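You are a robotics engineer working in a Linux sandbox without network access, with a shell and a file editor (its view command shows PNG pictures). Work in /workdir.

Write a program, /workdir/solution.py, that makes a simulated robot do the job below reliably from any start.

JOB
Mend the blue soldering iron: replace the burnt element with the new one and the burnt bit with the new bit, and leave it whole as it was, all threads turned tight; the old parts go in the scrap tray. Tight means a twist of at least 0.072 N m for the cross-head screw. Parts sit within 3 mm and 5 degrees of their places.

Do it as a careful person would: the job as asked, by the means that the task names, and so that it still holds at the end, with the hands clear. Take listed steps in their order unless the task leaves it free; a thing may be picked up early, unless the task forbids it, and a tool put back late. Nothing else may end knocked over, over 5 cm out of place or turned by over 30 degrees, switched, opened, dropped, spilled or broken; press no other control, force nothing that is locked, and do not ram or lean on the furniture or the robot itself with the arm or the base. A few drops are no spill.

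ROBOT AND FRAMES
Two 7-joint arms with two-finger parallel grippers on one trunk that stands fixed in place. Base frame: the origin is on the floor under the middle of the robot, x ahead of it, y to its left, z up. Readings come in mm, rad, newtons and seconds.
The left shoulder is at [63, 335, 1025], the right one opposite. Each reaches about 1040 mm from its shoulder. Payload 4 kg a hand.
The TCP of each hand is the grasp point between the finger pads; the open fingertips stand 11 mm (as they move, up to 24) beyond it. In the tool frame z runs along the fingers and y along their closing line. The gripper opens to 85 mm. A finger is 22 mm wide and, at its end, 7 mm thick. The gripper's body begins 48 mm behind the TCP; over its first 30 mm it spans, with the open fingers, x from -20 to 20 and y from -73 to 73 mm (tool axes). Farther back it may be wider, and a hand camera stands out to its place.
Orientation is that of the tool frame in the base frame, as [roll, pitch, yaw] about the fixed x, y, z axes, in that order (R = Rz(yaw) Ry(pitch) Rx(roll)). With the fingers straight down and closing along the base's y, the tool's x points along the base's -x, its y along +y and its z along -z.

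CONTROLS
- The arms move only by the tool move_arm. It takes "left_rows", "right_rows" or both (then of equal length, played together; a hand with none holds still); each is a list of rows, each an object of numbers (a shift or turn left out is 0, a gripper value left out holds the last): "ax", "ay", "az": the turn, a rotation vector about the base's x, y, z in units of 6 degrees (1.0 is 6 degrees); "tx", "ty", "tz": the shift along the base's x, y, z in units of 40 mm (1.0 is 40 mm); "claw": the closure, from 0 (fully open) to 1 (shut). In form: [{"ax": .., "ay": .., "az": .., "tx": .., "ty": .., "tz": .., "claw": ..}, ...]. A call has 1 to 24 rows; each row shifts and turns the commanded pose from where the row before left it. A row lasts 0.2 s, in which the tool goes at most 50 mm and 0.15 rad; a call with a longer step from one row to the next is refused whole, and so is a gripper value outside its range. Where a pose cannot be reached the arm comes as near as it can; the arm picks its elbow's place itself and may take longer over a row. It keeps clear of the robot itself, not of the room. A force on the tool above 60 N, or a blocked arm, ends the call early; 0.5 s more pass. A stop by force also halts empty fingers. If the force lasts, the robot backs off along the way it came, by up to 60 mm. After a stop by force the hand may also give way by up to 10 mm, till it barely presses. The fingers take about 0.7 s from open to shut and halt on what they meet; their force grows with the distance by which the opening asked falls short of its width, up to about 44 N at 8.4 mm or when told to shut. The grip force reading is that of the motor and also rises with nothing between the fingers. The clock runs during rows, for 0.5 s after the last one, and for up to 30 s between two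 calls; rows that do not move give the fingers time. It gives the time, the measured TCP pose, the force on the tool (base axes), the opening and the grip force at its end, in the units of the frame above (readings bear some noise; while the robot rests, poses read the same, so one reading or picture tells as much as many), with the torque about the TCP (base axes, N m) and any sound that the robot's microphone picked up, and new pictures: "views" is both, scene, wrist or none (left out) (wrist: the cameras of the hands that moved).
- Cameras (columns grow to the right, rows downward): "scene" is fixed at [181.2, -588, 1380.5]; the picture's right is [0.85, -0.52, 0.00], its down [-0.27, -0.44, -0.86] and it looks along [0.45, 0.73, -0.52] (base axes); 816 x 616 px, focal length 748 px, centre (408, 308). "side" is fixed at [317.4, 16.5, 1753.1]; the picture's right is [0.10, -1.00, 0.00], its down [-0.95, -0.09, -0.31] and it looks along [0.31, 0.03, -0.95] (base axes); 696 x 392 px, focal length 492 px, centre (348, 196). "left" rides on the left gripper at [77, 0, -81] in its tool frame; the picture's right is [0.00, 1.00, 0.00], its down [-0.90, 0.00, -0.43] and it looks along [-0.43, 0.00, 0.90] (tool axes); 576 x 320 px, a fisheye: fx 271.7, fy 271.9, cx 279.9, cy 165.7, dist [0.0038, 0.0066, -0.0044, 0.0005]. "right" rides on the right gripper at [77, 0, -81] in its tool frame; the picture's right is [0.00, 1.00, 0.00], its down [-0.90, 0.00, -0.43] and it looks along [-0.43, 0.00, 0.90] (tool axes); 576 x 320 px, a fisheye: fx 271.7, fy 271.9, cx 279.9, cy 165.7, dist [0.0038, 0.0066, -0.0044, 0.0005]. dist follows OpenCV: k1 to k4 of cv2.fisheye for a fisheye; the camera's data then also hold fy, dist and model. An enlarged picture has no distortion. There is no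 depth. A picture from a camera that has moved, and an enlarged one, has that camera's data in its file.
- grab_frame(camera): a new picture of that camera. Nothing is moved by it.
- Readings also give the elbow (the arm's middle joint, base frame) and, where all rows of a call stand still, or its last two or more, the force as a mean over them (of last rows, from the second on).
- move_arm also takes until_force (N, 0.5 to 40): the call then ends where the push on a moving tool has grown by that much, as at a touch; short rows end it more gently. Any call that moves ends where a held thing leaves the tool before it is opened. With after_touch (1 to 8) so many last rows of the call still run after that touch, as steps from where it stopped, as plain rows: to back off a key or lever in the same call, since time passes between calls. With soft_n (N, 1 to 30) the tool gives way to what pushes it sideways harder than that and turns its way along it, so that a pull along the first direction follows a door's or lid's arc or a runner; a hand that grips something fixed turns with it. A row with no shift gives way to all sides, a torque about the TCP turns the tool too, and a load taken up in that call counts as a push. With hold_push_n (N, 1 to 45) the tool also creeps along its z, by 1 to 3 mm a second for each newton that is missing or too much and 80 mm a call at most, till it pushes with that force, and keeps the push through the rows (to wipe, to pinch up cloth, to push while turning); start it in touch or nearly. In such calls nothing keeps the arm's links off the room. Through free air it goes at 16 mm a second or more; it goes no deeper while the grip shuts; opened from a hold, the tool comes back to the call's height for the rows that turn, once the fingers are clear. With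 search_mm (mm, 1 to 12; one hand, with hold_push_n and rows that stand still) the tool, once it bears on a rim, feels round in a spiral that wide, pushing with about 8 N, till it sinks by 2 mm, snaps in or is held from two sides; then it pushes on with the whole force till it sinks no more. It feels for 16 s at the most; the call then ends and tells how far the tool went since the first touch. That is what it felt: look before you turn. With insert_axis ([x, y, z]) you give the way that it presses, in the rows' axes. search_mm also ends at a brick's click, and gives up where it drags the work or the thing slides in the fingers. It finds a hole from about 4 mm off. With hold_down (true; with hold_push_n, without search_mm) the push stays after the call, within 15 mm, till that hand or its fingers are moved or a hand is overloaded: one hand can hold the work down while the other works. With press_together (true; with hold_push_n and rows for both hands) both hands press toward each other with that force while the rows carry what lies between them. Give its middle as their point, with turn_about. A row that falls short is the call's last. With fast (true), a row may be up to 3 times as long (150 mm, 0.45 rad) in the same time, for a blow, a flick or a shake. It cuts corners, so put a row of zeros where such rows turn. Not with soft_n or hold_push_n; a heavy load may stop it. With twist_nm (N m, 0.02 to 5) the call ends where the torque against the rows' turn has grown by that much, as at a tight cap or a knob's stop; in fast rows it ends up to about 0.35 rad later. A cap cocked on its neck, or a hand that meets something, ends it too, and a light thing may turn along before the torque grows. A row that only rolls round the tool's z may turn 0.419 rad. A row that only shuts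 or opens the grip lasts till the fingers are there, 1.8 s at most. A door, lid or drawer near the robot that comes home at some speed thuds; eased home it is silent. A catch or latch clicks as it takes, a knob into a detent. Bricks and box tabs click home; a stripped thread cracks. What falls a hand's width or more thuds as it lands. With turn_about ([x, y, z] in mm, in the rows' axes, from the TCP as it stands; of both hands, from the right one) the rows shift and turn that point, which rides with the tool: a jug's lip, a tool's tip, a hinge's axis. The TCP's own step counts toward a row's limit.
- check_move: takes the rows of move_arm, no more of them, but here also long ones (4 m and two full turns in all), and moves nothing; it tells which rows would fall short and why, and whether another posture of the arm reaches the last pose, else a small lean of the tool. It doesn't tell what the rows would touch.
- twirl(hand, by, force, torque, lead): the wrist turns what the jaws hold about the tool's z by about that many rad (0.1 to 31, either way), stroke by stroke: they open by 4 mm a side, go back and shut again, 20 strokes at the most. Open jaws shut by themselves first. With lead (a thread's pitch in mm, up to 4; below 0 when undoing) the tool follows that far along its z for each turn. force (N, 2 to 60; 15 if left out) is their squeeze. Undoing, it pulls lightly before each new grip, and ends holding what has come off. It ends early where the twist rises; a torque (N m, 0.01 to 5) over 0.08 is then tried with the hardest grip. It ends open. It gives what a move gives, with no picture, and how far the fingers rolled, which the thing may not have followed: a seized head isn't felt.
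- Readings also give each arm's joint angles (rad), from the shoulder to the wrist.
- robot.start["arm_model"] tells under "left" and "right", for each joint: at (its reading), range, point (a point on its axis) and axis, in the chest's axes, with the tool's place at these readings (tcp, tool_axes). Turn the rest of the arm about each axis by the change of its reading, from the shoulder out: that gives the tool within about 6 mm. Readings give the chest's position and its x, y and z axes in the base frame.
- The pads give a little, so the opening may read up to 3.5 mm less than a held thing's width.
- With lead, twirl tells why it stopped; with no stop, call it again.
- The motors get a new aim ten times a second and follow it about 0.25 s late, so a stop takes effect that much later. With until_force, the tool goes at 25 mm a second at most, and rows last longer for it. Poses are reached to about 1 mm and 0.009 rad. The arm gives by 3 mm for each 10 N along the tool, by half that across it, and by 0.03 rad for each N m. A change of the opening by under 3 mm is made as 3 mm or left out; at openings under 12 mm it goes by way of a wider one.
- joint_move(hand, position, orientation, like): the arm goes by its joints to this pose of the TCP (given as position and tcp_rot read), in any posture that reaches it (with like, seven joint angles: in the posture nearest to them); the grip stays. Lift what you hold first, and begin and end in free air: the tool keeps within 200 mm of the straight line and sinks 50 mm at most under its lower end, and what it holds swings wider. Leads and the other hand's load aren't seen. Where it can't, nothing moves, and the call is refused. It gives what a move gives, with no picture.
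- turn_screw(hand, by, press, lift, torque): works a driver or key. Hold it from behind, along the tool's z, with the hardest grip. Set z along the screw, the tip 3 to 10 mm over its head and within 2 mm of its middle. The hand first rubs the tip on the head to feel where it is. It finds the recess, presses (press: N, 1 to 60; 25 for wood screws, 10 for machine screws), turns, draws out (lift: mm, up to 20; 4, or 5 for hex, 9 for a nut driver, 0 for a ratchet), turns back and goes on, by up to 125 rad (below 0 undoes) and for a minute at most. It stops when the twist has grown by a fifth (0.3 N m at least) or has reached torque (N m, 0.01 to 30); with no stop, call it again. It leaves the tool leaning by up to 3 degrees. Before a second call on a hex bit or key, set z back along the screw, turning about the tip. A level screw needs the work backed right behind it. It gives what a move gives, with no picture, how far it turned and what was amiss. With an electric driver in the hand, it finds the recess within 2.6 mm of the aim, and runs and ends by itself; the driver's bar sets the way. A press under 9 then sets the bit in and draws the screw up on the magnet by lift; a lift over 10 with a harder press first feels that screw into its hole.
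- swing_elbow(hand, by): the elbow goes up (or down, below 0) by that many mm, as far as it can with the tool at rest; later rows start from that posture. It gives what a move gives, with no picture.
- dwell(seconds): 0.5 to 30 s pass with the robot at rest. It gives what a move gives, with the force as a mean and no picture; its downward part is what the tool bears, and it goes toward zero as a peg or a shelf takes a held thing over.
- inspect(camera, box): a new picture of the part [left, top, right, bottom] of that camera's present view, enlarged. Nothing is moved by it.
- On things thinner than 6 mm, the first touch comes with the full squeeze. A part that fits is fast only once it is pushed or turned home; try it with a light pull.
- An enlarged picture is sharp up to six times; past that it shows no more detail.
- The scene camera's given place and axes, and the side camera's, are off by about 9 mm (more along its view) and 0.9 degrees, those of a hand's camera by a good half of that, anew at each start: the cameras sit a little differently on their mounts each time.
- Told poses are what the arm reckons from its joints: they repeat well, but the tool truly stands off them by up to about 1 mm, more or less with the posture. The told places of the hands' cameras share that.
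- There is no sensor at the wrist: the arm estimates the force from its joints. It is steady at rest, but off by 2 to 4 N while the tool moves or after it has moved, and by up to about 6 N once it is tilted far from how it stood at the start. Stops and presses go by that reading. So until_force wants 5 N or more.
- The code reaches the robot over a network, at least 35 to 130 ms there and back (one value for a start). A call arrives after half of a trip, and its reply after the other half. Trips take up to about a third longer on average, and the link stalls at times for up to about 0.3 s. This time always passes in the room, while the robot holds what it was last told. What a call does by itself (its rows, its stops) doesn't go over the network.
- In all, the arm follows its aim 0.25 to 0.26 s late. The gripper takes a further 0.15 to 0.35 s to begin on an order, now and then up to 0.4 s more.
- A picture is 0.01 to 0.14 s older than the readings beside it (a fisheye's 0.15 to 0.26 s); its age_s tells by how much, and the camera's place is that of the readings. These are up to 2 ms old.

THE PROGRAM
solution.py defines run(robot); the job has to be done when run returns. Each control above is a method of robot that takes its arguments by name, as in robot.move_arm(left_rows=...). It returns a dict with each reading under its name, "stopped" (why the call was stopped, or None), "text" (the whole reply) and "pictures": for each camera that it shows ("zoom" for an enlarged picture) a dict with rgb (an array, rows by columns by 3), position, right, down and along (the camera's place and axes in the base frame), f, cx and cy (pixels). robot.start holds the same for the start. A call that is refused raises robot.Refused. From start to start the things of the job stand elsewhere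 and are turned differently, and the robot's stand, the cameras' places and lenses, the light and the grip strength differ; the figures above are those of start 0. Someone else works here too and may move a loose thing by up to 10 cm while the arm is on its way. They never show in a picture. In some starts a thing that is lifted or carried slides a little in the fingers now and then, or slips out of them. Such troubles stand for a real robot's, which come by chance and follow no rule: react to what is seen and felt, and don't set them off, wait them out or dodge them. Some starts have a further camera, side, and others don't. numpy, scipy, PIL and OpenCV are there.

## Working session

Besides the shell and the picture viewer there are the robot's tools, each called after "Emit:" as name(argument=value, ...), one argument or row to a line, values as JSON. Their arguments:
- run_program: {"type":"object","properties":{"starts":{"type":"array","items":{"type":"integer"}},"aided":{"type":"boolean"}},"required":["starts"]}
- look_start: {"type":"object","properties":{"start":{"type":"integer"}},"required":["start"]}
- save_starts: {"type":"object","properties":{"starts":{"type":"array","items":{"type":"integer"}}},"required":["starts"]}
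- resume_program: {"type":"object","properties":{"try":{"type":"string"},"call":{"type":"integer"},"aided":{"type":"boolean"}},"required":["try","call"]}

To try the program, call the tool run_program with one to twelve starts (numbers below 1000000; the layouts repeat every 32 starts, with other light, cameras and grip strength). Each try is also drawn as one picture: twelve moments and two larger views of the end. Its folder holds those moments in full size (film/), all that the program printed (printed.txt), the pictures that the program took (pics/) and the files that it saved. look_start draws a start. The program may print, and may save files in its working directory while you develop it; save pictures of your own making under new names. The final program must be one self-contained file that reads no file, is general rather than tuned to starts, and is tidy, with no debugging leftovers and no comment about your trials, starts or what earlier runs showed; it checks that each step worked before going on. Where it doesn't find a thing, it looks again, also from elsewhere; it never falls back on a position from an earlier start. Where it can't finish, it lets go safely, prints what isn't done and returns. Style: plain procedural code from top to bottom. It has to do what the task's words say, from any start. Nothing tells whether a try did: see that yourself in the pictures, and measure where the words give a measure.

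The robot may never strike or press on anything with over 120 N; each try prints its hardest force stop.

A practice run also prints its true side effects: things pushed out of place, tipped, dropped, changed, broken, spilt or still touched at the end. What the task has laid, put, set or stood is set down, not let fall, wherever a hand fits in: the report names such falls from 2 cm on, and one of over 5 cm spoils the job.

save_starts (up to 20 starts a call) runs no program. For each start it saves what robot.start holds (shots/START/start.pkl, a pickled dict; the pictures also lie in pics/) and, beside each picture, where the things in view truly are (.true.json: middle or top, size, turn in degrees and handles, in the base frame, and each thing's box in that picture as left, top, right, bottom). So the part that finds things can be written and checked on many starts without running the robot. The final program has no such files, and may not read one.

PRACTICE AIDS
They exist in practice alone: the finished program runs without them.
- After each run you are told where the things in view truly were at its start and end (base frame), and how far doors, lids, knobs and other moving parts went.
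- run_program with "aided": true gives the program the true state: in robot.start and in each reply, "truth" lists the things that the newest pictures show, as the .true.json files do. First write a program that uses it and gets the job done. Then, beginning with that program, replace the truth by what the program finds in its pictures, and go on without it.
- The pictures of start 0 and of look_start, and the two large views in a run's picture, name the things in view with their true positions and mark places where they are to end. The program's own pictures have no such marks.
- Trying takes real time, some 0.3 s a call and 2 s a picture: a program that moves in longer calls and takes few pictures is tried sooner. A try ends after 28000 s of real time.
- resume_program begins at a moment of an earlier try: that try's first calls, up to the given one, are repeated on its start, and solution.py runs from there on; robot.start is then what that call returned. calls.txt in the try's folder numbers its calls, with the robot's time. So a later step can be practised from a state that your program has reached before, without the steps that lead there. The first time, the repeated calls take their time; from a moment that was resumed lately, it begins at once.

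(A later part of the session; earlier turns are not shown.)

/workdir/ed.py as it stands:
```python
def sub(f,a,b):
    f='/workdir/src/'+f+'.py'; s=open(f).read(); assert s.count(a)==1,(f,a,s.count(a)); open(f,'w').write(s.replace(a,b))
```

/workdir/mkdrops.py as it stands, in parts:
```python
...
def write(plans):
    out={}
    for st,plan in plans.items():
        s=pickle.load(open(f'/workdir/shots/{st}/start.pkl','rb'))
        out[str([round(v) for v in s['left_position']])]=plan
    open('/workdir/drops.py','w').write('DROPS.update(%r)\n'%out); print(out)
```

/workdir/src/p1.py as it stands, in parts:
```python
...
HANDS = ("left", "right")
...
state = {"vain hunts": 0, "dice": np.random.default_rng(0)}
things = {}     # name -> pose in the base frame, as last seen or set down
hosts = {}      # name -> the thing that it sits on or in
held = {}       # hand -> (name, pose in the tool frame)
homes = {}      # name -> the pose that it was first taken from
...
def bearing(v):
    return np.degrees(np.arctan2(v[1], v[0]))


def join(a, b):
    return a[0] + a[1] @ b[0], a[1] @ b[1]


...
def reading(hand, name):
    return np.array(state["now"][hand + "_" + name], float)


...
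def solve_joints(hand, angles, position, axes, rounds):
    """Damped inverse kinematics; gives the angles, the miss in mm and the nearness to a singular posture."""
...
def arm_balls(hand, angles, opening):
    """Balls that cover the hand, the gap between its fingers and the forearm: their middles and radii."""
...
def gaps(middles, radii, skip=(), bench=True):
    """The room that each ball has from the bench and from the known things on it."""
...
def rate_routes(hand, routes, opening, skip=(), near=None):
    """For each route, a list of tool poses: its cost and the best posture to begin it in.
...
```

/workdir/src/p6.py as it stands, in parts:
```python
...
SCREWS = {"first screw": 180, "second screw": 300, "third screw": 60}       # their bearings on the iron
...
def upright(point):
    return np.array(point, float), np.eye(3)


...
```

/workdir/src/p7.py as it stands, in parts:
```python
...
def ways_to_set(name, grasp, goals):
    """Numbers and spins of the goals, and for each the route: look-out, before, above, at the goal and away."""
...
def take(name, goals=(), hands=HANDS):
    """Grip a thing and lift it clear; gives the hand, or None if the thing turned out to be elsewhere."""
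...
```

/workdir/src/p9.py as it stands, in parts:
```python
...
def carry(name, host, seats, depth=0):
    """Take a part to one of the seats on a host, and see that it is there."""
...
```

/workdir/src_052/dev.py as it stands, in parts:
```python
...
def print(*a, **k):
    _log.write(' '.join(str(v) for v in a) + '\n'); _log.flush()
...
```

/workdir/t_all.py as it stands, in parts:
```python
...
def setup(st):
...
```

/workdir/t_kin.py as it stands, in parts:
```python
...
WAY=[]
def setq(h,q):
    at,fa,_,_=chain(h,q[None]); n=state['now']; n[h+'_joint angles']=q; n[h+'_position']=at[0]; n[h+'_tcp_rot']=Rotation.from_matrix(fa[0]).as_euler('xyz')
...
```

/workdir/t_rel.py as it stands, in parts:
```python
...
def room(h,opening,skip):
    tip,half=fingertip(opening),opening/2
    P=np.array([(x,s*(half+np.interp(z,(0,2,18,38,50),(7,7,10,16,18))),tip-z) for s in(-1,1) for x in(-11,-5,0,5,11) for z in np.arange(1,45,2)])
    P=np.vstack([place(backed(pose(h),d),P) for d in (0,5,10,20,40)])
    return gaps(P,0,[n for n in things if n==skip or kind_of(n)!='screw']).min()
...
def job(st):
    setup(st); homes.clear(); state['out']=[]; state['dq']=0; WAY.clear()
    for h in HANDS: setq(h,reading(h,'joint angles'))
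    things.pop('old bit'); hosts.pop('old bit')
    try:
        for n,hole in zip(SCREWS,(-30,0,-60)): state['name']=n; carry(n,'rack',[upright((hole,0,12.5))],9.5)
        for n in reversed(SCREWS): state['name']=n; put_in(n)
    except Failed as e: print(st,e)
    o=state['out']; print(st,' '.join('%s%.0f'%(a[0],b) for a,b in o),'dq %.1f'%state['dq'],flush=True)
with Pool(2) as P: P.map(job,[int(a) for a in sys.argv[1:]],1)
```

```bash
cd /workdir && cat src/p4.py | head -350; cat ed.py; cat t_kin.py
```

```text
# ---------------------------------------------------------------- fitting shapes to pictures

@functools.lru_cache(None)
def sample_shape(kind, spacing):
    """Points and tangents on a shape's edges; heights, radii and slopes on its round wall."""
    shape = SHAPES[kind]
    points, tangents, wall = [np.empty((0, 3))], [np.empty((0, 3))], [np.empty((0, 3))]
    for x, y, z, radius in shape.get("rims", []) + (shape.get("details", []) if spacing < 4 else []):
        angles = np.linspace(0, 2 * np.pi, int(6 * radius / spacing + 12 / max(spacing, 2)), endpoint=False)
        out = np.c_[np.cos(angles), np.sin(angles), 0 * angles]
        points.append(out * radius + (x, y, z))
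        tangents.append(np.cross(UP, out))
    for a, b in np.array(shape.get("edges", ()), float):
        points.append(np.linspace(a, b, 2 * int(np.linalg.norm(b - a) / spacing) + 3)[1::2])
        tangents.append(unit(b - a) + 0 * points[-1])
    profile = np.array(shape.get("profile", ()), float)
    for a, b in zip(profile, profile[1:]):
        if b[0] - a[0] > 2.5:
            steps = np.linspace(a, b, 2 * int((b[0] - a[0] + 4) / spacing) + 3)[1::2]
            wall.append(np.c_[steps, np.full(len(steps), (b[1] - a[1]) / (b[0] - a[0]))])
    return np.vstack(points), np.vstack(tangents), np.vstack(wall).T


def outline(view, kind, positions, axes, spacing):
    """For many poses of a shape: the points of its edges and silhouette, their pixels and the lines' normals there."""
    points, tangents, (z, radius, slope) = sample_shape(kind, spacing)
    eye = ((camera(view)[0] - positions)[:, None] @ axes)[:, 0]
    cosine = (radius - slope * (z - eye[:, 2:])) / np.hypot(eye[:, :1], eye[:, 1:2])
    points, tangents = [np.tile(points, (len(eye), 1, 1))], [np.tile(tangents, (len(eye), 1, 1))]
    for sign in (-1, 1):
        angle = np.arctan2(eye[:, 1:2], eye[:, :1]) + sign * np.arccos(np.clip(cosine, -1, 1))
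        out = np.stack([np.cos(angle), np.sin(angle), 0 * angle], -1)
        points.append(out * radius[:, None] + z[:, None] * UP)
        tangents.append((out * slope[:, None] + UP) * (np.abs(cosine) < 0.9)[..., None])
    points = np.concatenate(points, 1) @ np.swapaxes(axes, 1, 2) + positions[:, None]
    pixels = project(view, points)
    along = project(view, points + np.concatenate(tangents, 1) @ np.swapaxes(axes, 1, 2)) - pixels
    return points, pixels, along[..., ::-1] * (1, -1) / (np.linalg.norm(along, axis=-1, keepdims=True) + 1e-6)


def behind_fingers(view, points):
    start = place(invert(view["tool"]), points)
    way = state["mounts"][view["hand"]][0] - start
    tip, half = fingertip(view["opening"]), view["opening"] / 2
    hidden = np.zeros(points.shape[:-1], bool)
    for low, high in (((-11.6, half + 1, tip - 39), (11.6, half + 9, tip - 1)),
                      ((-11.6, half + 8, tip - 39), (11.6, half + 17, tip - 7)),
                      ((-21, half + 1, -90), (21, 76, tip - 39)),
                      ((-38, 0, -120), (38, 45, -55))):
        for mirror in ((1, 1, 1), (1, -1, 1)):
            cuts = (np.array([low, high])[:, None] * mirror - start.reshape(-1, 3)) / (way.reshape(-1, 3) + 1e-9)
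            hidden |= (np.maximum(cuts.min(0).max(1), 0) < np.minimum(cuts.max(0).min(1), 1)).reshape(hidden.shape)
    return hidden


def behind_part(view, points, kind, frame):
    if kind in ("rack", "spares"):
        return (np.abs(place(invert(frame), points)) < (68, 24, 21.5)).all(1)
    if "profile" not in SHAPES[kind]:
        return np.zeros(len(points), bool)
    z, radius = np.array(SHAPES[kind]["profile"], float).T
    start = place(invert(frame), points)
    way = place(invert(frame), camera(view)[0]) - start
    nearest = np.maximum(-(start * way)[:, :2].sum(1) / (way * way)[:, :2].sum(1), 0.003)
    shares = np.c_[(z - start[:, 2:]) / way[:, 2:], nearest]
    limit = np.c_[np.tile(radius, (len(points), 1)), np.interp(start[:, 2] + nearest * way[:, 2], z, radius, 0, 0)]
    out = np.linalg.norm(start[:, None, :2] + shares[..., None] * way[:, None, :2], axis=-1)
    return ((out < limit - 0.3) & (shares > 0.002) & (shares < 1)).any(1)


def sample(image, pixels):
    flat = np.resize(np.clip(pixels, -9, 9999).astype(np.float32), (pixels.size // 2000 + 1, 1000, 2))
    values = cv2.remap(image, flat, None, cv2.INTER_LINEAR).reshape(-1, image.shape[2])
    return values[:pixels.size // 2].reshape(pixels.shape[:-1] + image.shape[2:])


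def doubled(normals):
    return np.stack([normals[..., 0] ** 2 - normals[..., 1] ** 2, 2 * normals[..., 0] * normals[..., 1]], -1)


def blurred(view, blur):
    return cv2.GaussianBlur(view["rgb"].astype(np.float32), (0, 0), float(np.clip(blur, 1, 15)))


def edge_map(view, blur):
    """The direction of the picture's edges as a doubled angle, at a blur of so many pixels."""
    blur = 1.4 ** round(np.log(np.clip(blur, 1, 15)) / np.log(1.4))
    if blur not in view:
        gy, gx = np.gradient(np.sqrt(blurred(view, blur) + 10) * blur, axis=(0, 1))
        view[blur] = (np.dstack([(gx * gx - gy * gy).sum(2), 2 * (gx * gy).sum(2)])
                      / ((gx * gx + gy * gy).sum(2, keepdims=True) + 0.5))
    return view[blur]


def carried(parts, frame):
    """The parts, moved as one body till the first has that pose."""
    return [(parts[0][0], frame)] + [(kind, join(frame, join(invert(parts[0][1]), own))) for kind, own in parts[1:]]


def fit(views, parts, spread, move):
    """Better a move of the parts, so that their outline lies on the edges in the views; gives what refine gives."""
    origin = parts[0][1]
    others = [(kind_of(name), frame) for name, frame in things.items()]
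    others += [(kind_of(name), join(pose(hand), grasp)) for hand, (name, grasp) in held.items()
               if kind_of(name) not in dict(parts)]
    others = [(kind, frame) for kind, frame in others
              if all(kind != k or np.linalg.norm(frame[0] - f[0]) > 25 for k, f in parts)]
    for reach in np.geomspace(1.5, 0.35, 6):
        frame = join(origin, (move[:3], turn(move[3:])))
        moved = carried(parts, frame)
        rates, offsets, weights, scales, shares = [], [], [], [], []
        for view in views:
            lines = [outline(view, kind, f[0][None], f[1][None], 1.5) for kind, f in moved]
            points, pixels, normals = (np.vstack([line[k][0] for line in lines]) for k in range(3))
            shown = normals.any(1) & (pixels > 5).all(1) & (pixels < np.array(view["rgb"].shape[1::-1]) - 6).all(1)
            if parts[0][0] != "pad":
                shown &= ~behind_fingers(view, points)
            for kind, f in moved + others:
                shown &= ~behind_part(view, points, kind, f)
            points, pixels, normals = points[shown], pixels[shown], normals[shown]
            if len(points) < 8:
                continue
            eye, facing = camera(view)
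            zoom = view["f"] / ((points - eye) @ facing[:, 2])
            push = np.c_[normals, -((pixels - view["centre"]) * normals).sum(1) / view["f"]] @ facing.T
            offset, weight = nearest_edges(view, pixels, normals, max(2, reach * zoom.mean()))
            rates.append(np.c_[push @ origin[1], np.cross(points - frame[0], push) @ origin[1]])
            offsets.append(offset / zoom)
            weights.append(weight)
            scales.append(np.maximum(0.2, 0.8 / zoom))
            # Lines that overlap count once.
            shares.append(1 / (np.linalg.norm(pixels[:, None] - pixels, axis=2) < 0.8 * zoom).sum(1))
        if not rates:
            return origin, 0
        rates, offsets, weights, scales, shares = map(np.concatenate, (rates, offsets, weights, scales, shares))
        step = np.zeros(6)
        for scale in np.geomspace(reach, reach / 4, 5):
            trust = weights / (1 + ((offsets - rates @ step) / np.maximum(scale, scales)) ** 2) ** 2 / (4 * scales) ** 2
            step = np.linalg.solve(rates.T @ (rates * trust[:, None]) + np.diag(spread ** -2),
                                   rates.T @ (trust * offsets) - move / spread ** 2)
        move = move + step
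    agree = (shares * weights) @ (np.abs(offsets - rates @ step) < 1.5 * scales)
    return join(origin, (move[:3], turn(move[3:]))), agree / max(shares.sum() + 10, 0.25 * len(shown))


def nearest_edges(view, pixels, normals, reach):
    """How far the best edge lies from each pixel along its normal, and how clear it is."""
    image, edges = blurred(view, 1), edge_map(view, 1)
    steps = np.arange(-reach - 1, reach + 1.01, 0.5)
    across = pixels[:, None] + normals[:, None] * steps[:, None]
    cut = sum(sample(image, across + k * normals[:, None, ::-1] * (1, -1)) for k in (-1.5, 0, 1.5)) / 3
    slope = np.linalg.norm(cut[:, 2:] - cut[:, :-2], axis=2) / np.sqrt(cut[:, 1:-1].mean(2) + 10)
    peak = (slope[:, 1:-1] >= slope[:, 2:]) & (slope[:, 1:-1] > slope[:, :-2])
    merit = np.sqrt(slope[:, 1:-1]) * peak * np.exp(-(steps[2:-2] / reach) ** 2)
    best, each = merit.argmax(1) + 1, np.arange(len(pixels))
    a, b, c = (slope[each, best + k] for k in (-1, 0, 1))
    offset = steps[best + 1] + np.clip(0.25 * (a - c) / np.minimum(a - 2 * b + c, -1e-6), -0.25, 0.25)
    straight = (unit(sample(edges, across[each, best + 1]) + 1e-9) * doubled(normals)).sum(1) > 0.7
    return offset, np.clip(b / 0.8, 0, 1) * peak.any(1) * straight


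def rate_poses(views, parts, positions, axes, slack, spacing):
    """How well edges run along the parts' outlines, to within slack, for many poses of the first part."""
    score = np.zeros(len(positions))
    for view in views:
        seen = np.flatnonzero((np.abs(project(view, positions) - 288) < 288 + 1e9 * (len(positions) < 999)).all(1))
        for some in np.array_split(seen, len(seen) // 3000 + 1) if len(seen) else ():
            edges = edge_map(view, 0.6 * slack * view["f"]
                             / np.linalg.norm(positions[seen[::50]] - camera(view)[0], axis=1).mean())
            for kind, (offset, turned) in carried(parts, (np.zeros(3), np.eye(3))):
                _, pixels, normals = outline(view, kind, positions[some] + axes[some] @ offset,
                                             axes[some] @ turned, spacing)
                score[some] += (sample(edges, pixels) * doubled(normals)).sum((1, 2))
    return score


def refine(views, parts, spread):
    """Move parts as one body, by about spread (mm and degrees, in the first part's axes), onto the edges in the views.

    Gives the first part's pose and the share of the visible outline that lies on edges.
    """
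    origin, dice = parts[0][1], np.random.default_rng(0)
    spread = np.maximum(spread, 1e-3) * np.repeat([1, np.pi / 180], 3)
    moves, stride = np.zeros((1, 6)), 1.0
    for slack in np.geomspace(max(spread[:3].max() / 2, 0.6), 0.5, 3):
        moves = np.vstack([moves, moves[dice.integers(len(moves), size=500)] + dice.normal(size=(500, 6)) * stride])
        shifts, turns = np.split(moves * spread, 2, 1)
        score = rate_poses(views, parts, place(origin, shifts), origin[1] @ turn(turns), slack, max(3, 2 * slack))
        moves = moves[np.argsort(0.01 * score.max() * (moves ** 2).sum(1) - score)[:15]]
        stride *= 0.4
    return fit(views, parts, spread, moves[0] * spread)


def rate_colour(views, points, colour, blur):
    """Above 0 where the views mostly show that colour."""
    score = np.zeros(len(points))
    for view in views:
        rgb = sample(blurred(view, blur * view["f"] / np.linalg.norm(points - camera(view)[0], axis=1).mean()),
                     project(view, points))
        off = np.linalg.norm(-np.diff(np.log(rgb + 5)) - COLOURS[colour][:2], axis=1) / COLOURS[colour][2]
        score += np.maximum(1 - off ** 2, -0.3) * (rgb.min(1) > 0) * ~behind_fingers(view, points)
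    return score


def changes(before, view):
    """Where a view shows something that an earlier one from the same pose did not, the known things aside."""
    pixels = np.dstack(np.meshgrid(*map(np.arange, view["rgb"].shape[1::-1])))
    earlier = project(before, on_level(view, pixels, state["bench"]))
    now, then = np.log(blurred(view, 1) + 10), np.log(sample(blurred(before, 1), earlier) + 10)
    then += np.median(now - then, (0, 1))
    then += cv2.GaussianBlur(np.clip(now - then, -0.15, 0.15), (0, 0), 10)      # shade and glare
    slack = np.ones((5, 5))
    new = np.maximum(now - cv2.dilate(then, slack), cv2.erode(then, slack) - now).max(2) > 0.1
    unmoved = [name for name in TOPS.keys() & things.keys() if close(things[name], state["first places"][name], 6, 4)]
    levels = np.array([on_level(view, pixels[2::4, 2::4], state["bench"] + rise)
                       for rise in np.linspace(2, 16, 24) ** 2])
    off_iron = levels - things["iron"][0]
    known = gaps(levels, 0, unmoved + group("iron") + ["leaflet"], bench=False) < 2
    known |= (np.linalg.norm(off_iron[..., :2], axis=-1) < 34) & (off_iron[..., 2] > -20)
    known = known.any(0) | behind_fingers(view, levels[0]) | (levels[0, ..., 0] < BENCH_EDGE)
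    known = cv2.resize(cv2.dilate(known.astype(np.uint8), np.ones((3, 3))), new.shape[::-1])
    return (new & (known == 0) & (earlier > 5).all(2)
            & (earlier < np.array(new.shape[::-1]) - 6).all(2)).astype(np.uint8)


def rate_change(clue, points):
    """1 for the points that lie where a view, the clue, shows something new, else 0."""
    if not clue:
        return np.ones(points.shape[:-1])
    return sample(np.float32(cv2.dilate(clue["changes"], np.ones((7, 7))))[..., None], project(clue, points))[..., 0]


@functools.lru_cache(None)
def screw_surface():
    """Points on a screw, about its middle; their normals; and whether they are on the thread."""
    profile = np.array([(0, 0), (0, 2.4), (9.5, 2.4), (9.5, 4.5), (18, 4.5), (19, 3.5), (19, 2.8), (16, 0)])
    out = np.array([heading(degrees) for degrees in range(0, 360, 5)])
    rings = [(z, radius, *unit(b - a)) for a, b in zip(profile, profile[1:])
             for z, radius in np.linspace(a, b, int(3 * np.linalg.norm(b - a)) + 2)]
    z, radius, rise, spread = np.repeat(rings, len(out), 0).T[..., None]
    out = np.tile(out, (len(rings), 1))
    return out * radius + (z - 9.5) * UP, out * rise - spread * UP, ((z < 9.5) & (rise > 0)).ravel()


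def screw_image(axes, way):
    """How grey a screw looks from a direction, cast on the level of its middle at a pixel to the mm; and its mask."""
    points, normals, thread = screw_surface()
    points, halfway = points @ axes.T, unit(way + UP) @ axes
    facing = normals @ halfway
    facing[thread] = np.hypot(np.maximum(facing[thread], 0), 0.9 * halfway[2])
    grey = np.clip((facing - 0.6) / 0.3, -0.25, 1) * np.where(thread, 0.72, 1)
    order = np.argsort(points @ way)
    columns, rows = np.clip(2 * (points - np.outer(points[:, 2], way / way[2]))[order, :2] + 41, 0, 81).astype(int).T
    image = np.zeros((82, 82, 2), np.float32)
    image[rows, columns] = np.c_[grey[order], np.ones_like(grey)]
    image, cover = cv2.split(cv2.resize(cv2.GaussianBlur(image, (0, 0), 1.2), (41, 41), interpolation=cv2.INTER_AREA))
    return image, cv2.dilate((cover > 0.3).astype(np.uint8), cv2.getStructuringElement(cv2.MORPH_ELLIPSE, (9, 9)))


def match_screw(views, grid, free):
    """The likeliest pose of a loose screw on the free places of a grid, and its quality.

    Its edges are too faint to go by: only the faces that mirror the ceiling are grey, the others mirror the bench.
    """
    inner, found = np.s_[20:-20, 20:-20], []
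    for tilt, height, yaws in ((0, 9.5, [0]), (180, 9.5, [0]), (90, 4.5, range(0, 360, 6))):
        middles = grid + height * UP
        greys = [np.sqrt(sample(blurred(view, 1), project(view, middles))) @ np.float32((-0.6, 0, 1)) for view in views]
        for axes in (about(UP, yaw) @ about(Y, tilt) for yaw in yaws):
            score = 0
            for view, grey in zip(views, greys):
                image, mask = screw_image(axes, unit(camera(view)[0] - grid.mean((0, 1))))
                match = cv2.matchTemplate(grey, image, cv2.TM_CCOEFF_NORMED, mask=mask)
                score += np.where(np.abs(match) < 0.99, match, 0) * (free & (grey != 0))[inner]
            found.append((score.max() / len(views) - 0.15, middles[inner].reshape(-1, 3)[score.argmax()], axes))
    quality, middle, axes = max(found, key=lambda each: each[0])
    axes = axes if abs(axes[2, 2]) < 0.7 else about(Y, 180)     # upright, it is gripped low whichever end is up
    return (middle - 9.5 * axes[:, 2], axes), quality


def refine_loose(views, parts, spread):
    """Refine the pose of a thing that rests on the bench, turning it about its middle.

    A lying bit's flanks mirror the bench, so its edges at a coarser blur count for its quality too.
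    """
    kind, frame = parts[0]
    body = [("pivot", join(frame, (np.array(SHAPES[kind]["spot"]), np.eye(3)))), *parts]
    pivot, quality = refine(views, body, spread)
    frame = carried(body, pivot)[1][1]
    if kind == "bit":
        coarse = rate_poses(views, parts, frame[0][None], frame[1][None], 2, 2.5)[0] / len(views) / 65
        quality = max(quality, (quality + coarse) / 2)
    return frame, quality


def search(views, parts, middle, reach, clue=None):
    """Find parts, the first of which rests on the bench within reach (x, y) of middle; gives what refine gives.

    Other known things of the same shape are passed over. With a clue, the part has to lie where that shows a change.
    """
    kind, shape = parts[0][0], SHAPES[parts[0][0]]
    spot, grain, found = np.array(shape["spot"], float), shape["grain"], [(None, 0)]
    reach = np.add(reach, 20 * (kind == "screw"))
    grid = np.dstack(np.meshgrid(*[np.arange(m - r, m + r, grain) for m, r in zip(middle, reach)], [state["bench"]]))
    for name in TOPS.keys() & things.keys() if kind in THICKNESS else ():
        offset, half, top = TOPS[name]
        on_top = (np.abs(place(invert(things[name]), grid)[..., :2] - offset) < half).all(2)
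        grid[on_top, 2] += top * (kind != "element" or top < 10)
    free = (grid[..., 0] > BENCH_EDGE) & (rate_change(clue, grid + 5 * UP) > 0)
    for name, frame in things.items():
        if kind_of(name) == kind and frame is not parts[0][1]:
            free &= np.linalg.norm((grid - place(frame, spot))[..., :2], axis=2) > min(0.6 * shape["size"], 50)
    if kind == "screw":
        return match_screw(views, grid, free)
    for tilt, height, colour in shape["rests"]:
        if kind == "element" and max(quality for _, quality in found) > 0.65:
            break
        anchors = grid[free] + height * UP
        if colour:
            score = rate_colour(views, anchors, colour, grain / 3)
            anchors = anchors[np.argsort(-score)[:min(3000, (score > 0).sum())]]
        notch = 100 * grain / shape["size"]
        yaws = np.arange(0, 360, notch / (np.sin(np.radians(tilt)) or 1)) if colour or tilt else (0, 60)
        axes = np.tile([about(UP, yaw) @ about(Y, tilt) for yaw in yaws], (len(anchors), 1, 1))
        positions = np.repeat(anchors, len(yaws), 0) - axes @ spot
        if clue:
            cover = sum(rate_change(clue, positions + z * axes[:, :, 2]) for z in np.linspace(2, 1.1 * spot[2], 10))
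            positions, axes = (each[cover >= max(cover.max(initial=0) - 1, 5)] for each in (positions, axes))
        keep = np.argsort(-rate_poses(views, parts, positions, axes, grain, 4 * grain))[:2000]
        positions, axes = positions[keep], axes[keep]
        score = rate_poses(views, parts, positions, axes, 0.8 * grain, grain)
        for _ in range(min(6, len(score))):
            guess = positions[score.argmax()], axes[score.argmax()]
            apart = np.linalg.norm(positions - guess[0], axis=1) + 30 * np.linalg.norm(axes - guess[1], axis=(1, 2))
            score[apart < 5 * grain] = -1e9
            near = sorted(views, key=lambda view: np.abs(project(view, place(guess, spot)) - (288, 230)).max())[:3]
            spread = ((2, grain / 1.5, 5, notch / 2, 4, 0) if tilt
                      else (grain / 1.5, grain / 1.5, 2, 0, 0, 15 if "profile" in shape else 3))
            found.append(refine_loose(near, carried(parts, guess), spread))
            if "edges" in shape:        # it looks much the same from both ends
                found.append(refine(near, carried(parts, spun(found[-1][0], 180)), (1, 1, 1, 0, 0, 1)))
    return max(found, key=lambda each: each[1])
def sub(f,a,b):
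    f='/workdir/src/'+f+'.py'; s=open(f).read(); assert s.count(a)==1,(f,a,s.count(a)); open(f,'w').write(s.replace(a,b))
import os; os.environ['OMP_NUM_THREADS']=os.environ['OPENBLAS_NUM_THREADS']='1'
exec(open('/workdir/t_all.py').read().split("if __name__")[0]); cv2.setNumThreads(1)
from multiprocessing import Pool
WAY=[]
def setq(h,q):
    at,fa,_,_=chain(h,q[None]); n=state['now']; n[h+'_joint angles']=q; n[h+'_position']=at[0]; n[h+'_tcp_rot']=Rotation.from_matrix(fa[0]).as_euler('xyz')
def joint_step(h,q):
    if h in held: WAY.append(chain(h,np.linspace(reading(h,'joint angles'),q,12))[0]); state['dq']+=np.abs(q-reading(h,'joint angles')).max()
    setq(h,q); return True
def play(h,rows,**k):
    p,R=pose(h); q=reading(h,'joint angles')[None]
    for r in rows:
        p=p+40*np.array([r[a] for a in('tx','ty','tz')]); R=turn(np.radians(6)*np.array([r[a] for a in('ax','ay','az')]))@R
        q=solve_joints(h,q,p[None],R[None],3)[0]
    setq(h,q[0])
def set_fingers(h,o): state['now'][h+'_gripper_width']=max(o,THICKNESS[kind_of(state['name'])])
def confirm(*a): return True
def see_grasp(*a,**k): return True
def lower_into(h,goal,d): move_to(h,join(goal,invert(held[h][1]))); return True
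def job(st):
    setup(st); homes.clear(); out=[]
    for h in HANDS: setq(h,reading(h,'joint angles'))
    for title,f,a in steps():
        if f is take_out: f,a=carry,(a[0],'rack',[upright((a[1],0,12.5))],9.5)
        if f is not carry or a[0] not in things or a[1] not in things: continue
        state['name']=a[0]; WAY.clear(); state['dq']=0; t=time.time()
        try: carry(*a)
        except Failed as e: out.append((st,title,999,999,999,999,999,0)); held.clear(); continue
        P=np.vstack(WAY); lo=np.minimum(P[[0,-1]].min(0),(470,-400,0)); hi=np.maximum(P[[0,-1]].max(0),(780,400,0))
        out.append((st,title,np.linalg.norm((P-np.clip(P,lo,hi))[:,:2],axis=1).max(),P[:,2].max(),np.linalg.norm(np.diff(P,axis=0),axis=1).sum(),state['dq'],len(WAY),time.time()-t))
    return out
with Pool(2) as P: R=sum(P.map(job,[int(a) for a in sys.argv[1:]],1),[])
A=np.array([r[2:] for r in R]); ok=A[:,0]<999; print('failed',[r[:2] for r in R if r[2]==999])
for t in dict.fromkeys(r[1] for r in R):
    a=np.array([r[2:] for r in R if r[1]==t and r[2]<999]); print('%-32s stray %3.0f max %3.0f  z %4.0f len %4.0f dq %.1f steps %.1f t %.0f'%(t,a[:,0].mean(),a[:,0].max(),*a[:,1:].mean(0)))
print('ALL',A[ok].mean(0),'stray>40:',(A[ok,0]>40).mean())
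```

```bash
cd /workdir && cp -r src src_053 && python - <<'E'
from ed import sub
sub('p1','''        balls += [(x, s * (half + y), tip - z, 0) for x in (-11, 11) for y, z in ((0, 2), (7, 2), (10, 18), (16, 38))]
''','''        balls += [(x, s * (half + y), tip - z, 0) for x in (-11, 11)
                  for y, z in ((0, 2), (7, 2), (8.5, 10), (10, 18), (13, 28), (16, 38))]
''')
E
time python t_rel.py 25 30 19 0 1 2 3 4 5 6 7 8 9 10 11 12 13 14
```

```text
30 t24 s24 t25 s15 t149 s0 t1 s149 t16 s27 t24 s24 dq 12.0
25 t24 s24 t27 s19 t149 s0 t-0 s149 t19 s29 t24 s23 dq 16.5
19 t24 s24 t25 s20 t149 s3 t7 s149 t21 s29 t24 s23 dq 15.0
0 t23 s24 t31 s10 t149 s18 t17 s149 t10 s31 t24 s23 dq 13.3
1 t23 s24 t26 s18 t149 s18 t17 s149 t17 s26 t24 s25 dq 8.0
2 t24 s24 t27 s21 t149 s12 t12 s149 t18 s28 t24 s24 dq 10.7
3 t24 s24 t29 s23 t149 s24 t24 s149 t20 s30 t24 s23 dq 7.9
4 t24 s24 t28 s15 t149 s13 t10 s149 t14 s29 t24 s24 dq 13.3
5 t24 s24 t29 s19 t149 s10 t10 s149 t20 s30 t24 s24 dq 11.5
6 t24 s24 t29 s23 t149 s9 t8 s149 t24 s31 t24 s23 dq 15.8
7 t23 s24 t25 s20 t149 s11 t9 s149 t17 s28 t24 s22 dq 15.2
8 t24 s24 t32 s21 t149 s9 t9 s149 t22 s31 t24 s24 dq 12.6
9 t24 s24 t27 s19 t149 s24 t24 s149 t19 s27 t24 s24 dq 7.2
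10 t22 s24 t27 s16 t149 s18 t10 s149 t15 s30 t24 s23 dq 8.2
11 t24 s24 t23 s24 t149 s10 t10 s149 t22 s26 t24 s24 dq 14.6
12 t24 s24 t29 s21 t149 s8 t4 s149 t21 s29 t24 s23 dq 15.2
13 t22 s24 t26 s16 t149 s19 t18 s149 t15 s27 t24 s24 dq 8.6
14 t22 s24 t30 s15 t149 s24 t24 s149 t14 s28 t24 s23 dq 8.5
real	4m18.576s
user	8m13.138s
sys	0m9.149s
```

```bash
cd /workdir && sed -i 's/zip(SCREWS,(-30,0,-60))/zip(reversed(SCREWS),(-60,0,-30))/; s/for n in reversed(SCREWS): state/for n in SCREWS: state/' t_rel.py && time python t_rel.py $(seq 0 31) | sort -n
```

```text
0 t22 s24 t20 s24 t149 s3 t2 s149 t24 s20 t24 s20 dq 17.5
1 t20 s24 t23 s24 t149 s9 t8 s149 t24 s22 t24 s22 dq 7.0
2 t22 s24 t22 s24 t145 s3 t4 s145 t24 s22 t24 s21 dq 10.6
3 t20 s24 t20 s24 t142 s3 t4 s140 t24 s21 t24 s18 dq 8.0
4 t20 s24 t20 s25 t149 s-0 t2 s149 t24 s20 t24 s19 dq 13.5
5 t19 s24 t20 s24 t147 s3 t6 s147 t24 s20 t24 s19 dq 11.7
6 t19 s24 t20 s24 t149 s9 t7 s149 t24 s21 t24 s19 dq 10.4
7 t22 s24 t22 s25 t149 s3 t3 s149 t24 s21 t24 s19 dq 10.8
8 t19 s24 t19 s24 t149 s9 t9 s149 t24 s20 t24 s20 dq 12.6
9 t22 s24 t22 s24 t149 s7 t7 s149 t24 s21 t24 s22 dq 6.7
10 t22 s24 t22 s24 t149 s5 t4 s149 t24 s21 t24 s19 dq 8.4
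11 t19 s24 t22 s25 t149 s5 t7 s149 t24 s22 t24 s20 dq 12.0
12 t22 s24 t20 s24 t149 s8 t6 s149 t24 s21 t24 s19 dq 13.1
13 t22 s24 t22 s25 t149 s3 t2 s149 t24 s21 t24 s20 dq 8.6
14 t20 s24 t21 s25 t149 s5 t5 s149 t20 s21 t24 s21 dq 13.6
15 t22 s24 t22 s25 t149 s9 t8 s149 t24 s21 t24 s22 dq 6.2
16 t22 s24 t23 s24 t149 s5 t5 s149 t24 s23 t24 s21 dq 6.9
17 t22 s24 t21 s25 t149 s8 t8 s149 t24 s21 t24 s21 dq 7.2
18 t23 s24 t22 s25 t149 s9 t9 s149 t24 s23 t24 s22 dq 7.0
19 t20 s24 t22 s25 t149 s9 t9 s149 t24 s23 t24 s20 dq 15.9
20 t19 s25 t19 s24 t149 s0 t-1 s149 t24 s21 t24 s19 dq 15.7
21 t21 s25 t21 s25 t149 s3 t3 s149 t24 s20 t24 s19 dq 11.7
22 t22 s24 t23 s24 t149 s3 t1 s149 t24 s24 t24 s22 dq 6.1
23 t22 s24 t20 s24 t149 s8 t7 s149 t24 s20 t24 s21 dq 19.8
24 t19 s24 t20 s24 t142 s7 t8 s143 t24 s20 t24 s20 dq 12.1
25 t19 s24 t22 s24 t145 s8 t8 s144 t24 s21 t24 s21 dq 12.2
26 t22 s24 t22 s25 t149 s3 t3 s149 t24 s23 t24 s20 dq 9.2
27 t20 s24 t22 s24 t149 s5 t4 s149 t24 s22 t24 s19 dq 5.6
28 t20 s25 t22 s25 t149 s3 t3 s149 t24 s22 t24 s21 dq 4.9
29 t23 s24 t23 s24 t149 s7 t6 s149 t24 s23 t24 s21 dq 7.4
30 t19 s24 t22 s25 t149 s7 t3 s149 t24 s21 t24 s19 dq 13.1
31 t22 s24 t22 s24 t149 s7 t7 s149 t24 s21 t24 s21 dq 5.9
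real	7m9.135s
user	13m42.354s
sys	0m15.673s
```

```bash
cd /workdir && sed -i 's/zip(reversed(SCREWS),(-60,0,-30))/zip(reversed(SCREWS),(-30,0,-60))/' t_rel.py && time python t_rel.py $(seq 0 31) | sort -n
```

```text
0 t20 s24 t20 s10 t149 s1 t15 s149 t10 s20 t24 s21 dq 17.6
1 t20 s24 t23 s18 t149 s8 t6 s149 t19 s22 t24 s21 dq 10.0
2 t19 s24 t22 s21 t149 s12 t10 s149 t18 s22 t24 s21 dq 10.6
3 t20 s24 t20 s23 t149 s11 t11 s149 t17 s20 t24 s20 dq 10.4
4 t20 s24 t20 s15 t149 s13 t12 s149 t14 s20 t24 s18 dq 15.1
5 t20 s24 t20 s19 t149 s11 t10 s149 t20 s20 t24 s19 dq 13.2
6 t19 s24 t20 s23 t149 s9 t8 s149 t22 s21 t24 s19 dq 20.5
7 t22 s24 t22 s19 t149 s11 t10 s149 t17 s20 t24 s20 dq 7.2
8 t20 s24 t19 s21 t149 s9 t8 s149 t22 s20 t24 s20 dq 10.7
9 t22 s24 t22 s19 t149 s9 t10 s149 t19 s22 t24 s21 dq 7.9
10 t20 s24 t22 s16 t149 s10 t10 s149 t15 s20 t24 s21 dq 6.2
11 t22 s25 t22 s25 t149 s10 t10 s149 t24 s23 t24 s22 dq 8.1
12 t22 s24 t20 s21 t149 s8 t6 s149 t21 s21 t24 s19 dq 14.6
13 t20 s24 t22 s15 t149 s12 t11 s149 t15 s21 t24 s22 dq 7.9
14 t20 s24 t21 s15 t149 s10 t10 s149 t14 s20 t24 s21 dq 8.6
15 t22 s24 t22 s22 t149 s9 t9 s149 t22 s21 t24 s21 dq 5.7
16 t22 s24 t23 s18 t149 s3 t3 s149 t16 s23 t24 s20 dq 8.5
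17 t22 s24 t21 s20 t149 s9 t9 s149 t20 s21 t24 s21 dq 8.9
18 t22 s24 t22 s24 t149 s8 t7 s149 t19 s23 t24 s22 dq 9.0
19 t23 s24 t22 s20 t149 s9 t8 s149 t19 s23 t24 s23 dq 13.0
20 t19 s24 t19 s23 t149 s2 t2 s150 t23 s20 t24 s19 dq 20.0
21 t20 s25 t21 s19 t149 s10 t10 s149 t18 s20 t24 s21 dq 5.5
22 t23 s24 t23 s16 t149 s1 t-1 s149 t15 s24 t24 s21 dq 6.4
23 t20 s24 t20 s9 t149 s5 t4 s149 t9 s20 t24 s21 dq 17.8
24 t19 s24 t20 s24 t149 s11 t10 s149 t24 s20 t24 s20 dq 9.2
25 t19 s24 t22 s19 t149 s0 t-0 s149 t19 s21 t24 s19 dq 15.2
26 t23 s24 t22 s17 t149 s0 t0 s149 t15 s23 t24 s23 dq 5.3
27 t20 s24 t22 s18 t149 s0 t-1 s149 t17 s22 t24 s20 dq 6.0
28 t22 s24 t22 s19 t149 s11 t11 s149 t19 s22 t24 s22 dq 5.9
29 t22 s24 t23 s16 t149 s3 t1 s149 t15 s23 t24 s21 dq 7.9
30 t20 s24 t22 s15 t149 s0 t1 s149 t13 s22 t24 s19 dq 15.1
31 t22 s24 t22 s18 t149 s9 t10 s149 t16 s21 t24 s20 dq 7.7
real	7m44.773s
user	14m33.528s
sys	0m15.250s
```

```bash
cd /workdir && python - <<'E'
s=open('t_rel.py').read()
s=s.replace("zip(reversed(SCREWS),(-30,0,-60))","zip(SCREWS,-30+30*np.sign(things['rack'][1][1,0])*np.array([0,-1,1]))").replace("for n in SCREWS: state","for n in reversed(SCREWS): state")
s=s.replace("'dq %.1f'%state['dq']","'dq %.1f'%state['dq'],'rack',things['rack'][0][:2].round(),round(bearing(things['rack'][1][:,0]))")
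open('t_rel.py','w').write(s)
E
time python t_rel.py $(seq 0 31) | sort -n
```

```text
0 t23 s24 t31 s10 t149 s18 t17 s149 t10 s31 t24 s23 dq 13.3 rack [719. -29.] -122
1 t23 s24 t26 s18 t149 s18 t17 s149 t17 s26 t24 s25 dq 8.0 rack [702. -77.] -114
2 t24 s24 t27 s21 t149 s12 t12 s149 t18 s28 t24 s24 dq 10.7 rack [ 667. -131.] -64
3 t24 s24 t29 s23 t149 s24 t24 s149 t20 s30 t24 s23 dq 7.9 rack [642. -77.] -65
4 t24 s24 t28 s15 t149 s13 t10 s149 t14 s29 t24 s24 dq 13.3 rack [762. -96.] -52
5 t24 s24 t29 s19 t149 s10 t10 s149 t20 s30 t24 s24 dq 11.5 rack [ 625. -197.] -81
6 t24 s24 t29 s23 t149 s9 t8 s149 t24 s31 t24 s23 dq 15.8 rack [705. -34.] -97
7 t23 s24 t25 s20 t149 s11 t9 s149 t17 s28 t24 s22 dq 15.2 rack [ 718. -123.] -67
8 t24 s24 t32 s21 t149 s9 t9 s149 t22 s31 t24 s24 dq 12.6 rack [ 676. -129.] -101
9 t24 s24 t27 s19 t149 s24 t24 s149 t19 s27 t24 s24 dq 7.2 rack [752. -80.] -80
10 t22 s24 t27 s16 t149 s18 t10 s149 t15 s30 t24 s23 dq 8.2 rack [ 764. -125.] -63
11 t24 s24 t23 s24 t149 s10 t10 s149 t22 s26 t24 s24 dq 14.6 rack [ 648. -145.] -80
12 t24 s24 t29 s21 t149 s8 t4 s149 t21 s29 t24 s23 dq 15.2 rack [ 665. -126.] -111
13 t22 s24 t26 s16 t149 s19 t18 s149 t15 s27 t24 s24 dq 8.6 rack [751. -70.] -64
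14 t22 s24 t30 s15 t149 s24 t24 s149 t14 s28 t24 s23 dq 8.5 rack [746. -35.] -72
15 t24 s24 t25 s22 t149 s24 t22 s150 t24 s28 t24 s23 dq 10.1 rack [ 727. -167.] -99
16 t23 s24 t24 s16 t149 s18 t18 s149 t20 s28 t24 s20 dq 6.5 rack [709. -40.] -118
17 t24 s24 t26 s20 t149 s24 t24 s149 t20 s27 t24 s22 dq 5.7 rack [ 748. -171.] -83
18 t24 s24 t23 s20 t149 s24 t22 s149 t23 s26 t24 s24 dq 9.6 rack [ 686. -160.] -104
19 t24 s24 t25 s20 t149 s3 t7 s149 t21 s29 t24 s23 dq 15.0 rack [ 689. -175.] -104
20 t19 s24 t32 s23 t149 s2 t2 s150 t23 s29 t24 s19 dq 16.1 rack [ 669. -192.] -116
21 t24 s24 t26 s19 t149 s19 t18 s150 t17 s29 t24 s23 dq 7.6 rack [ 739. -202.] -72
22 t20 s24 t26 s16 t149 s19 t19 s149 t16 s27 t24 s21 dq 5.6 rack [681. -24.] -118
23 t24 s24 t31 s9 t149 s19 t19 s149 t9 s31 t24 s24 dq 19.9 rack [ 727. -105.] -115
24 t24 s24 t29 s24 t149 s10 t5 s149 t24 s30 t24 s22 dq 11.7 rack [676. -38.] -82
25 t24 s24 t27 s19 t149 s0 t-0 s149 t19 s29 t24 s23 dq 16.5 rack [ 653. -160.] -109
26 t24 s24 t23 s16 t149 s13 t13 s149 t15 s25 t24 s25 dq 9.3 rack [ 699. -176.] -120
27 t23 s24 t27 s18 t149 s18 t17 s149 t18 s27 t24 s22 dq 5.2 rack [728.  18.] -116
28 t23 s24 t25 s19 t149 s19 t17 s150 t16 s28 t24 s24 dq 7.0 rack [ 749. -172.] -68
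29 t23 s24 t26 s16 t149 s19 t20 s149 t15 s27 t24 s24 dq 7.5 rack [667. -90.] -117
30 t24 s24 t25 s15 t149 s0 t1 s149 t16 s27 t24 s24 dq 12.0 rack [663. -90.] -118
31 t23 s24 t27 s18 t149 s23 t23 s149 t18 s29 t24 s21 dq 6.1 rack [756. -65.] -75
real	8m57.183s
user	16m23.642s
sys	0m17.728s
```

```bash
cd /workdir && cat > t_rel2.py <<'E'
exec(open('/workdir/t_rel.py').read().split("def job")[0])
st=int(sys.argv[1])
setup(st); homes.clear(); state['out']=[]; state['dq']=0; WAY.clear()
for h in HANDS: setq(h,reading(h,'joint angles'))
things.pop('old bit'); hosts.pop('old bit')
for n,hole in zip(list(SCREWS)[:2],(-30,0)): state['name']=n; carry(n,'rack',[upright((hole,0,12.5))],9.5)
n='third screw'; state['name']=n
print({k:(v[0].round(),round(bearing(v[1][:,0]))) for k,v in things.items()})
goal=join(things['rack'],upright((-60,0,12.5)))
h=take(n,[goal]); print(h,held[h])
ch,routes=ways_to_set(n,held[h][1],[goal])
costs,post=rate_routes(h,routes,17)
for (k,spin),r,c,p in zip(ch,routes,costs,post):
    if c<25:
        q=p[None]
        for t in r[:4]: q=solve_joints(h,q,t[0][None],t[1][None],8)[0]
        m,rad=arm_balls(h,q,17); g=(gaps(m,rad)-np.minimum(rad,30)/3)[0]
        setq(h,q[0])
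        print(spin,round(bearing(-r[3][1][:,2])),'cost %.1f'%c,'room %.1f'%room(h,17,n),'least',g.argmin(),g.min().round(1),q[0].round(2))
E
python t_rel2.py 25
```

```text
Traceback (most recent call last):
  File "/workdir/t_rel2.py", line 1, in <module>
    exec(open('/workdir/t_rel.py').read().split("def job")[0])
    ~~~~^^^^^^^^^^^^^^^^^^^^^^^^^^^^^^^^^^^^^^^^^^^^^^^^^^^^^^
  File "<string>", line 2
    exec(open('/workdir/t_kin.py').read().split("
                                                ^
SyntaxError: unterminated string literal (detected at line 2)
```

```bash
cd /workdir && sed -i '1s/.*/exec(open("\/workdir\/t_rel.py").read().split("\\ndef job")[0])/' t_rel2.py && python t_rel2.py 25
```

```text
{'iron': (array([625., -30., 882.]), 0), 'tray': (array([ 778., -393.,  740.]), -20), 'driver': (array([ 619., -312.,  756.]), -55), 'new element': (array([516., 228., 763.]), -103), 'rack': (array([ 653., -160.,  740.]), -109), 'spares': (array([608., 150., 740.]), -111), 'leaflet': (array([850., -30., 740.]), 0), 'old element': (array([625., -30., 870.]), 0), 'third screw': (array([636., -11., 878.]), 0), 'new bit': (array([592., 108., 746.]), -111), 'first screw': (array([ 662., -132.,  752.]), -7), 'second screw': (array([ 653., -160.,  752.]), -13)}
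left ('third screw', (array([-22.75,   0.  ,  25.72]), array([[-0.03, -0.27,  0.96],
       [-0.99,  0.1 , -0.  ],
       [-0.1 , -0.96, -0.28]])))
222 -163 cost 3.3 room 0.4 least 30 1.5 [ 1.16  1.38  0.28  1.1  -1.81 -1.04  0.74]
228 -157 cost 3.5 room -1.0 least 39 0.5 [ 1.26  1.48  0.57  0.92 -2.26 -1.03  0.97]
234 -151 cost 5.0 room -1.0 least 39 0.4 [ 1.15  1.52  0.33  0.68 -2.12 -1.28  1.02]
```

```bash
cd /workdir && cp src_053/p1.py src/p1.py && diff -r src src_053 && ls runs | tail -20 && cat t_w5.py && cat t_s2.py && cat cl.py
```

```text
041_start2
042_start2
043_start2
044_start1005
044_start1006
044_start1007
044_start1008
045_start1008
046_start1008
047_start1008
048_start1008
049_start1008
050_start1001
050_start1002
050_start1006
050_start1008
051_start1009
051_start1010
051_start1011
051_start1012
import pickle,numpy as np,itertools
R=pickle.load(open('tmp/W2.pkl','rb')); np.set_printoptions(precision=2,suppress=True,linewidth=170)
R=[r for r in R if r['C'][:,3].max()>0.225]
D=[];M=[]
for r in R:
    C=r['C']; ok=C[:,4]<=0
    r['a']=C[np.argmax(C[:,1]*C[:,2]*ok)]; r['b']=C[np.argmax(C[:,1]*C[:,3]*ok)]; r['c']=C[np.argmax(C[:,1]*ok)]
    for k in (2,3):
        m=np.sort(C[:,1]*C[:,k]*ok)[::-1]; r['m%d'%k]=m[1]/m[0] if len(m)>1 else 0
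print('differ',sum(r['a'][0]!=r['b'][0] for r in R),sum(r['c'][0]!=r['b'][0] for r in R))
for k in ('m2','m3'): print(k,np.sort([r[k] for r in R])[-15:])
print([(r['run'],r['n'],r['C']) for r in sorted(R,key=lambda r:-r['m2'])[:3]])
for k,g in itertools.groupby(R,key=lambda r:(r['run'],r['name'])):
    g=[r for r in g if r['b'][0]<3.5]
    if len(g)>4:
        a=np.array([r['a'][5] for r in g]); b=np.array([r['b'][6] for r in g]); D+=list(zip(a-np.median(a),b-np.median(b),a,b))
D=np.abs(D); print(np.percentile(D,(50,90,99,100),axis=0))
print(np.sort([r['a'][2] for r in R])[:20],np.sort([r['b'][3] for r in R])[:20])
import pickle,numpy as np,cv2
from sh import sheet
R=pickle.load(open('tmp/S.pkl','rb')); np.set_printoptions(precision=2,suppress=True,linewidth=170)
for k in sorted({(r['kind'],r['host'],str(r['there'])) for r in R}):
    S=[r for r in R if (r['kind'],r['host'],str(r['there']))==k]; Q=np.array([r['q'] for r in S])
    print(k,len(S))
    for j in range(Q.shape[1]): print('   low',np.sort(Q[:,j])[:14],'med %.2f'%np.median(Q[:,j]),'high',np.sort(Q[:,j])[-4:])
def im(r): return cv2.putText(cv2.putText(cv2.resize(r['crop'],(200,200)),'%s %d'%(r['run'].replace('_start',' '),r['n']),(2,14),0,0.5,(0,255,0),1),'%.2f %.2f %.2f %.2f b%.1f'%(*r['q'],r['blue'].max()),(2,192),0,0.42,(0,255,0),1)
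I=[]
for host in ('iron','rack'):
    I+=sorted([r for r in R if r['kind']=='screw' and r['host']==host and r['there'] is None],key=lambda r:r['q'][0])[:16]
    I+=sorted([r for r in R if r['kind']=='screw' and r['host']==host and r['there'] is False],key=lambda r:-r['q'][1])[:8]
sheet([im(r) for r in I],8,190)
I=sorted([r for r in R if r['kind']=='screw' and r['host']=='iron' and 0.17<max(r['q'][:2]) and r['q'][0]<0.47],key=lambda r:r['q'][0])
J=sorted([r for r in R if r['kind']=='screw' and r['host']=='rack' and 0.12<max(r['q'][:2]) and r['q'][0]<0.47],key=lambda r:r['q'][0])
print(len(I),len(J)); I=I[::max(1,len(I)//40)][:50]+J[:20]
sheet([im(r) for r in I],10,158)
import itertools,sys
L=[l.split() for l in open(f'runs/{sys.argv[1]}/calls.txt')]
s=''
for k,g in itertools.groupby(L,key=lambda l:l[3]):
    g=list(g); n,t,c=int(g[0][0]),float(g[0][1]),len(g)
    if int(sys.argv[2])<=n<=int(sys.argv[3]): s+=('%d'%n if k=='inspect' else '')+'%s%d '%({'joint_move':'J','move_arm':'m','inspect':'P','grab_frame':'G'}.get(k,k),c)
print(s)
```

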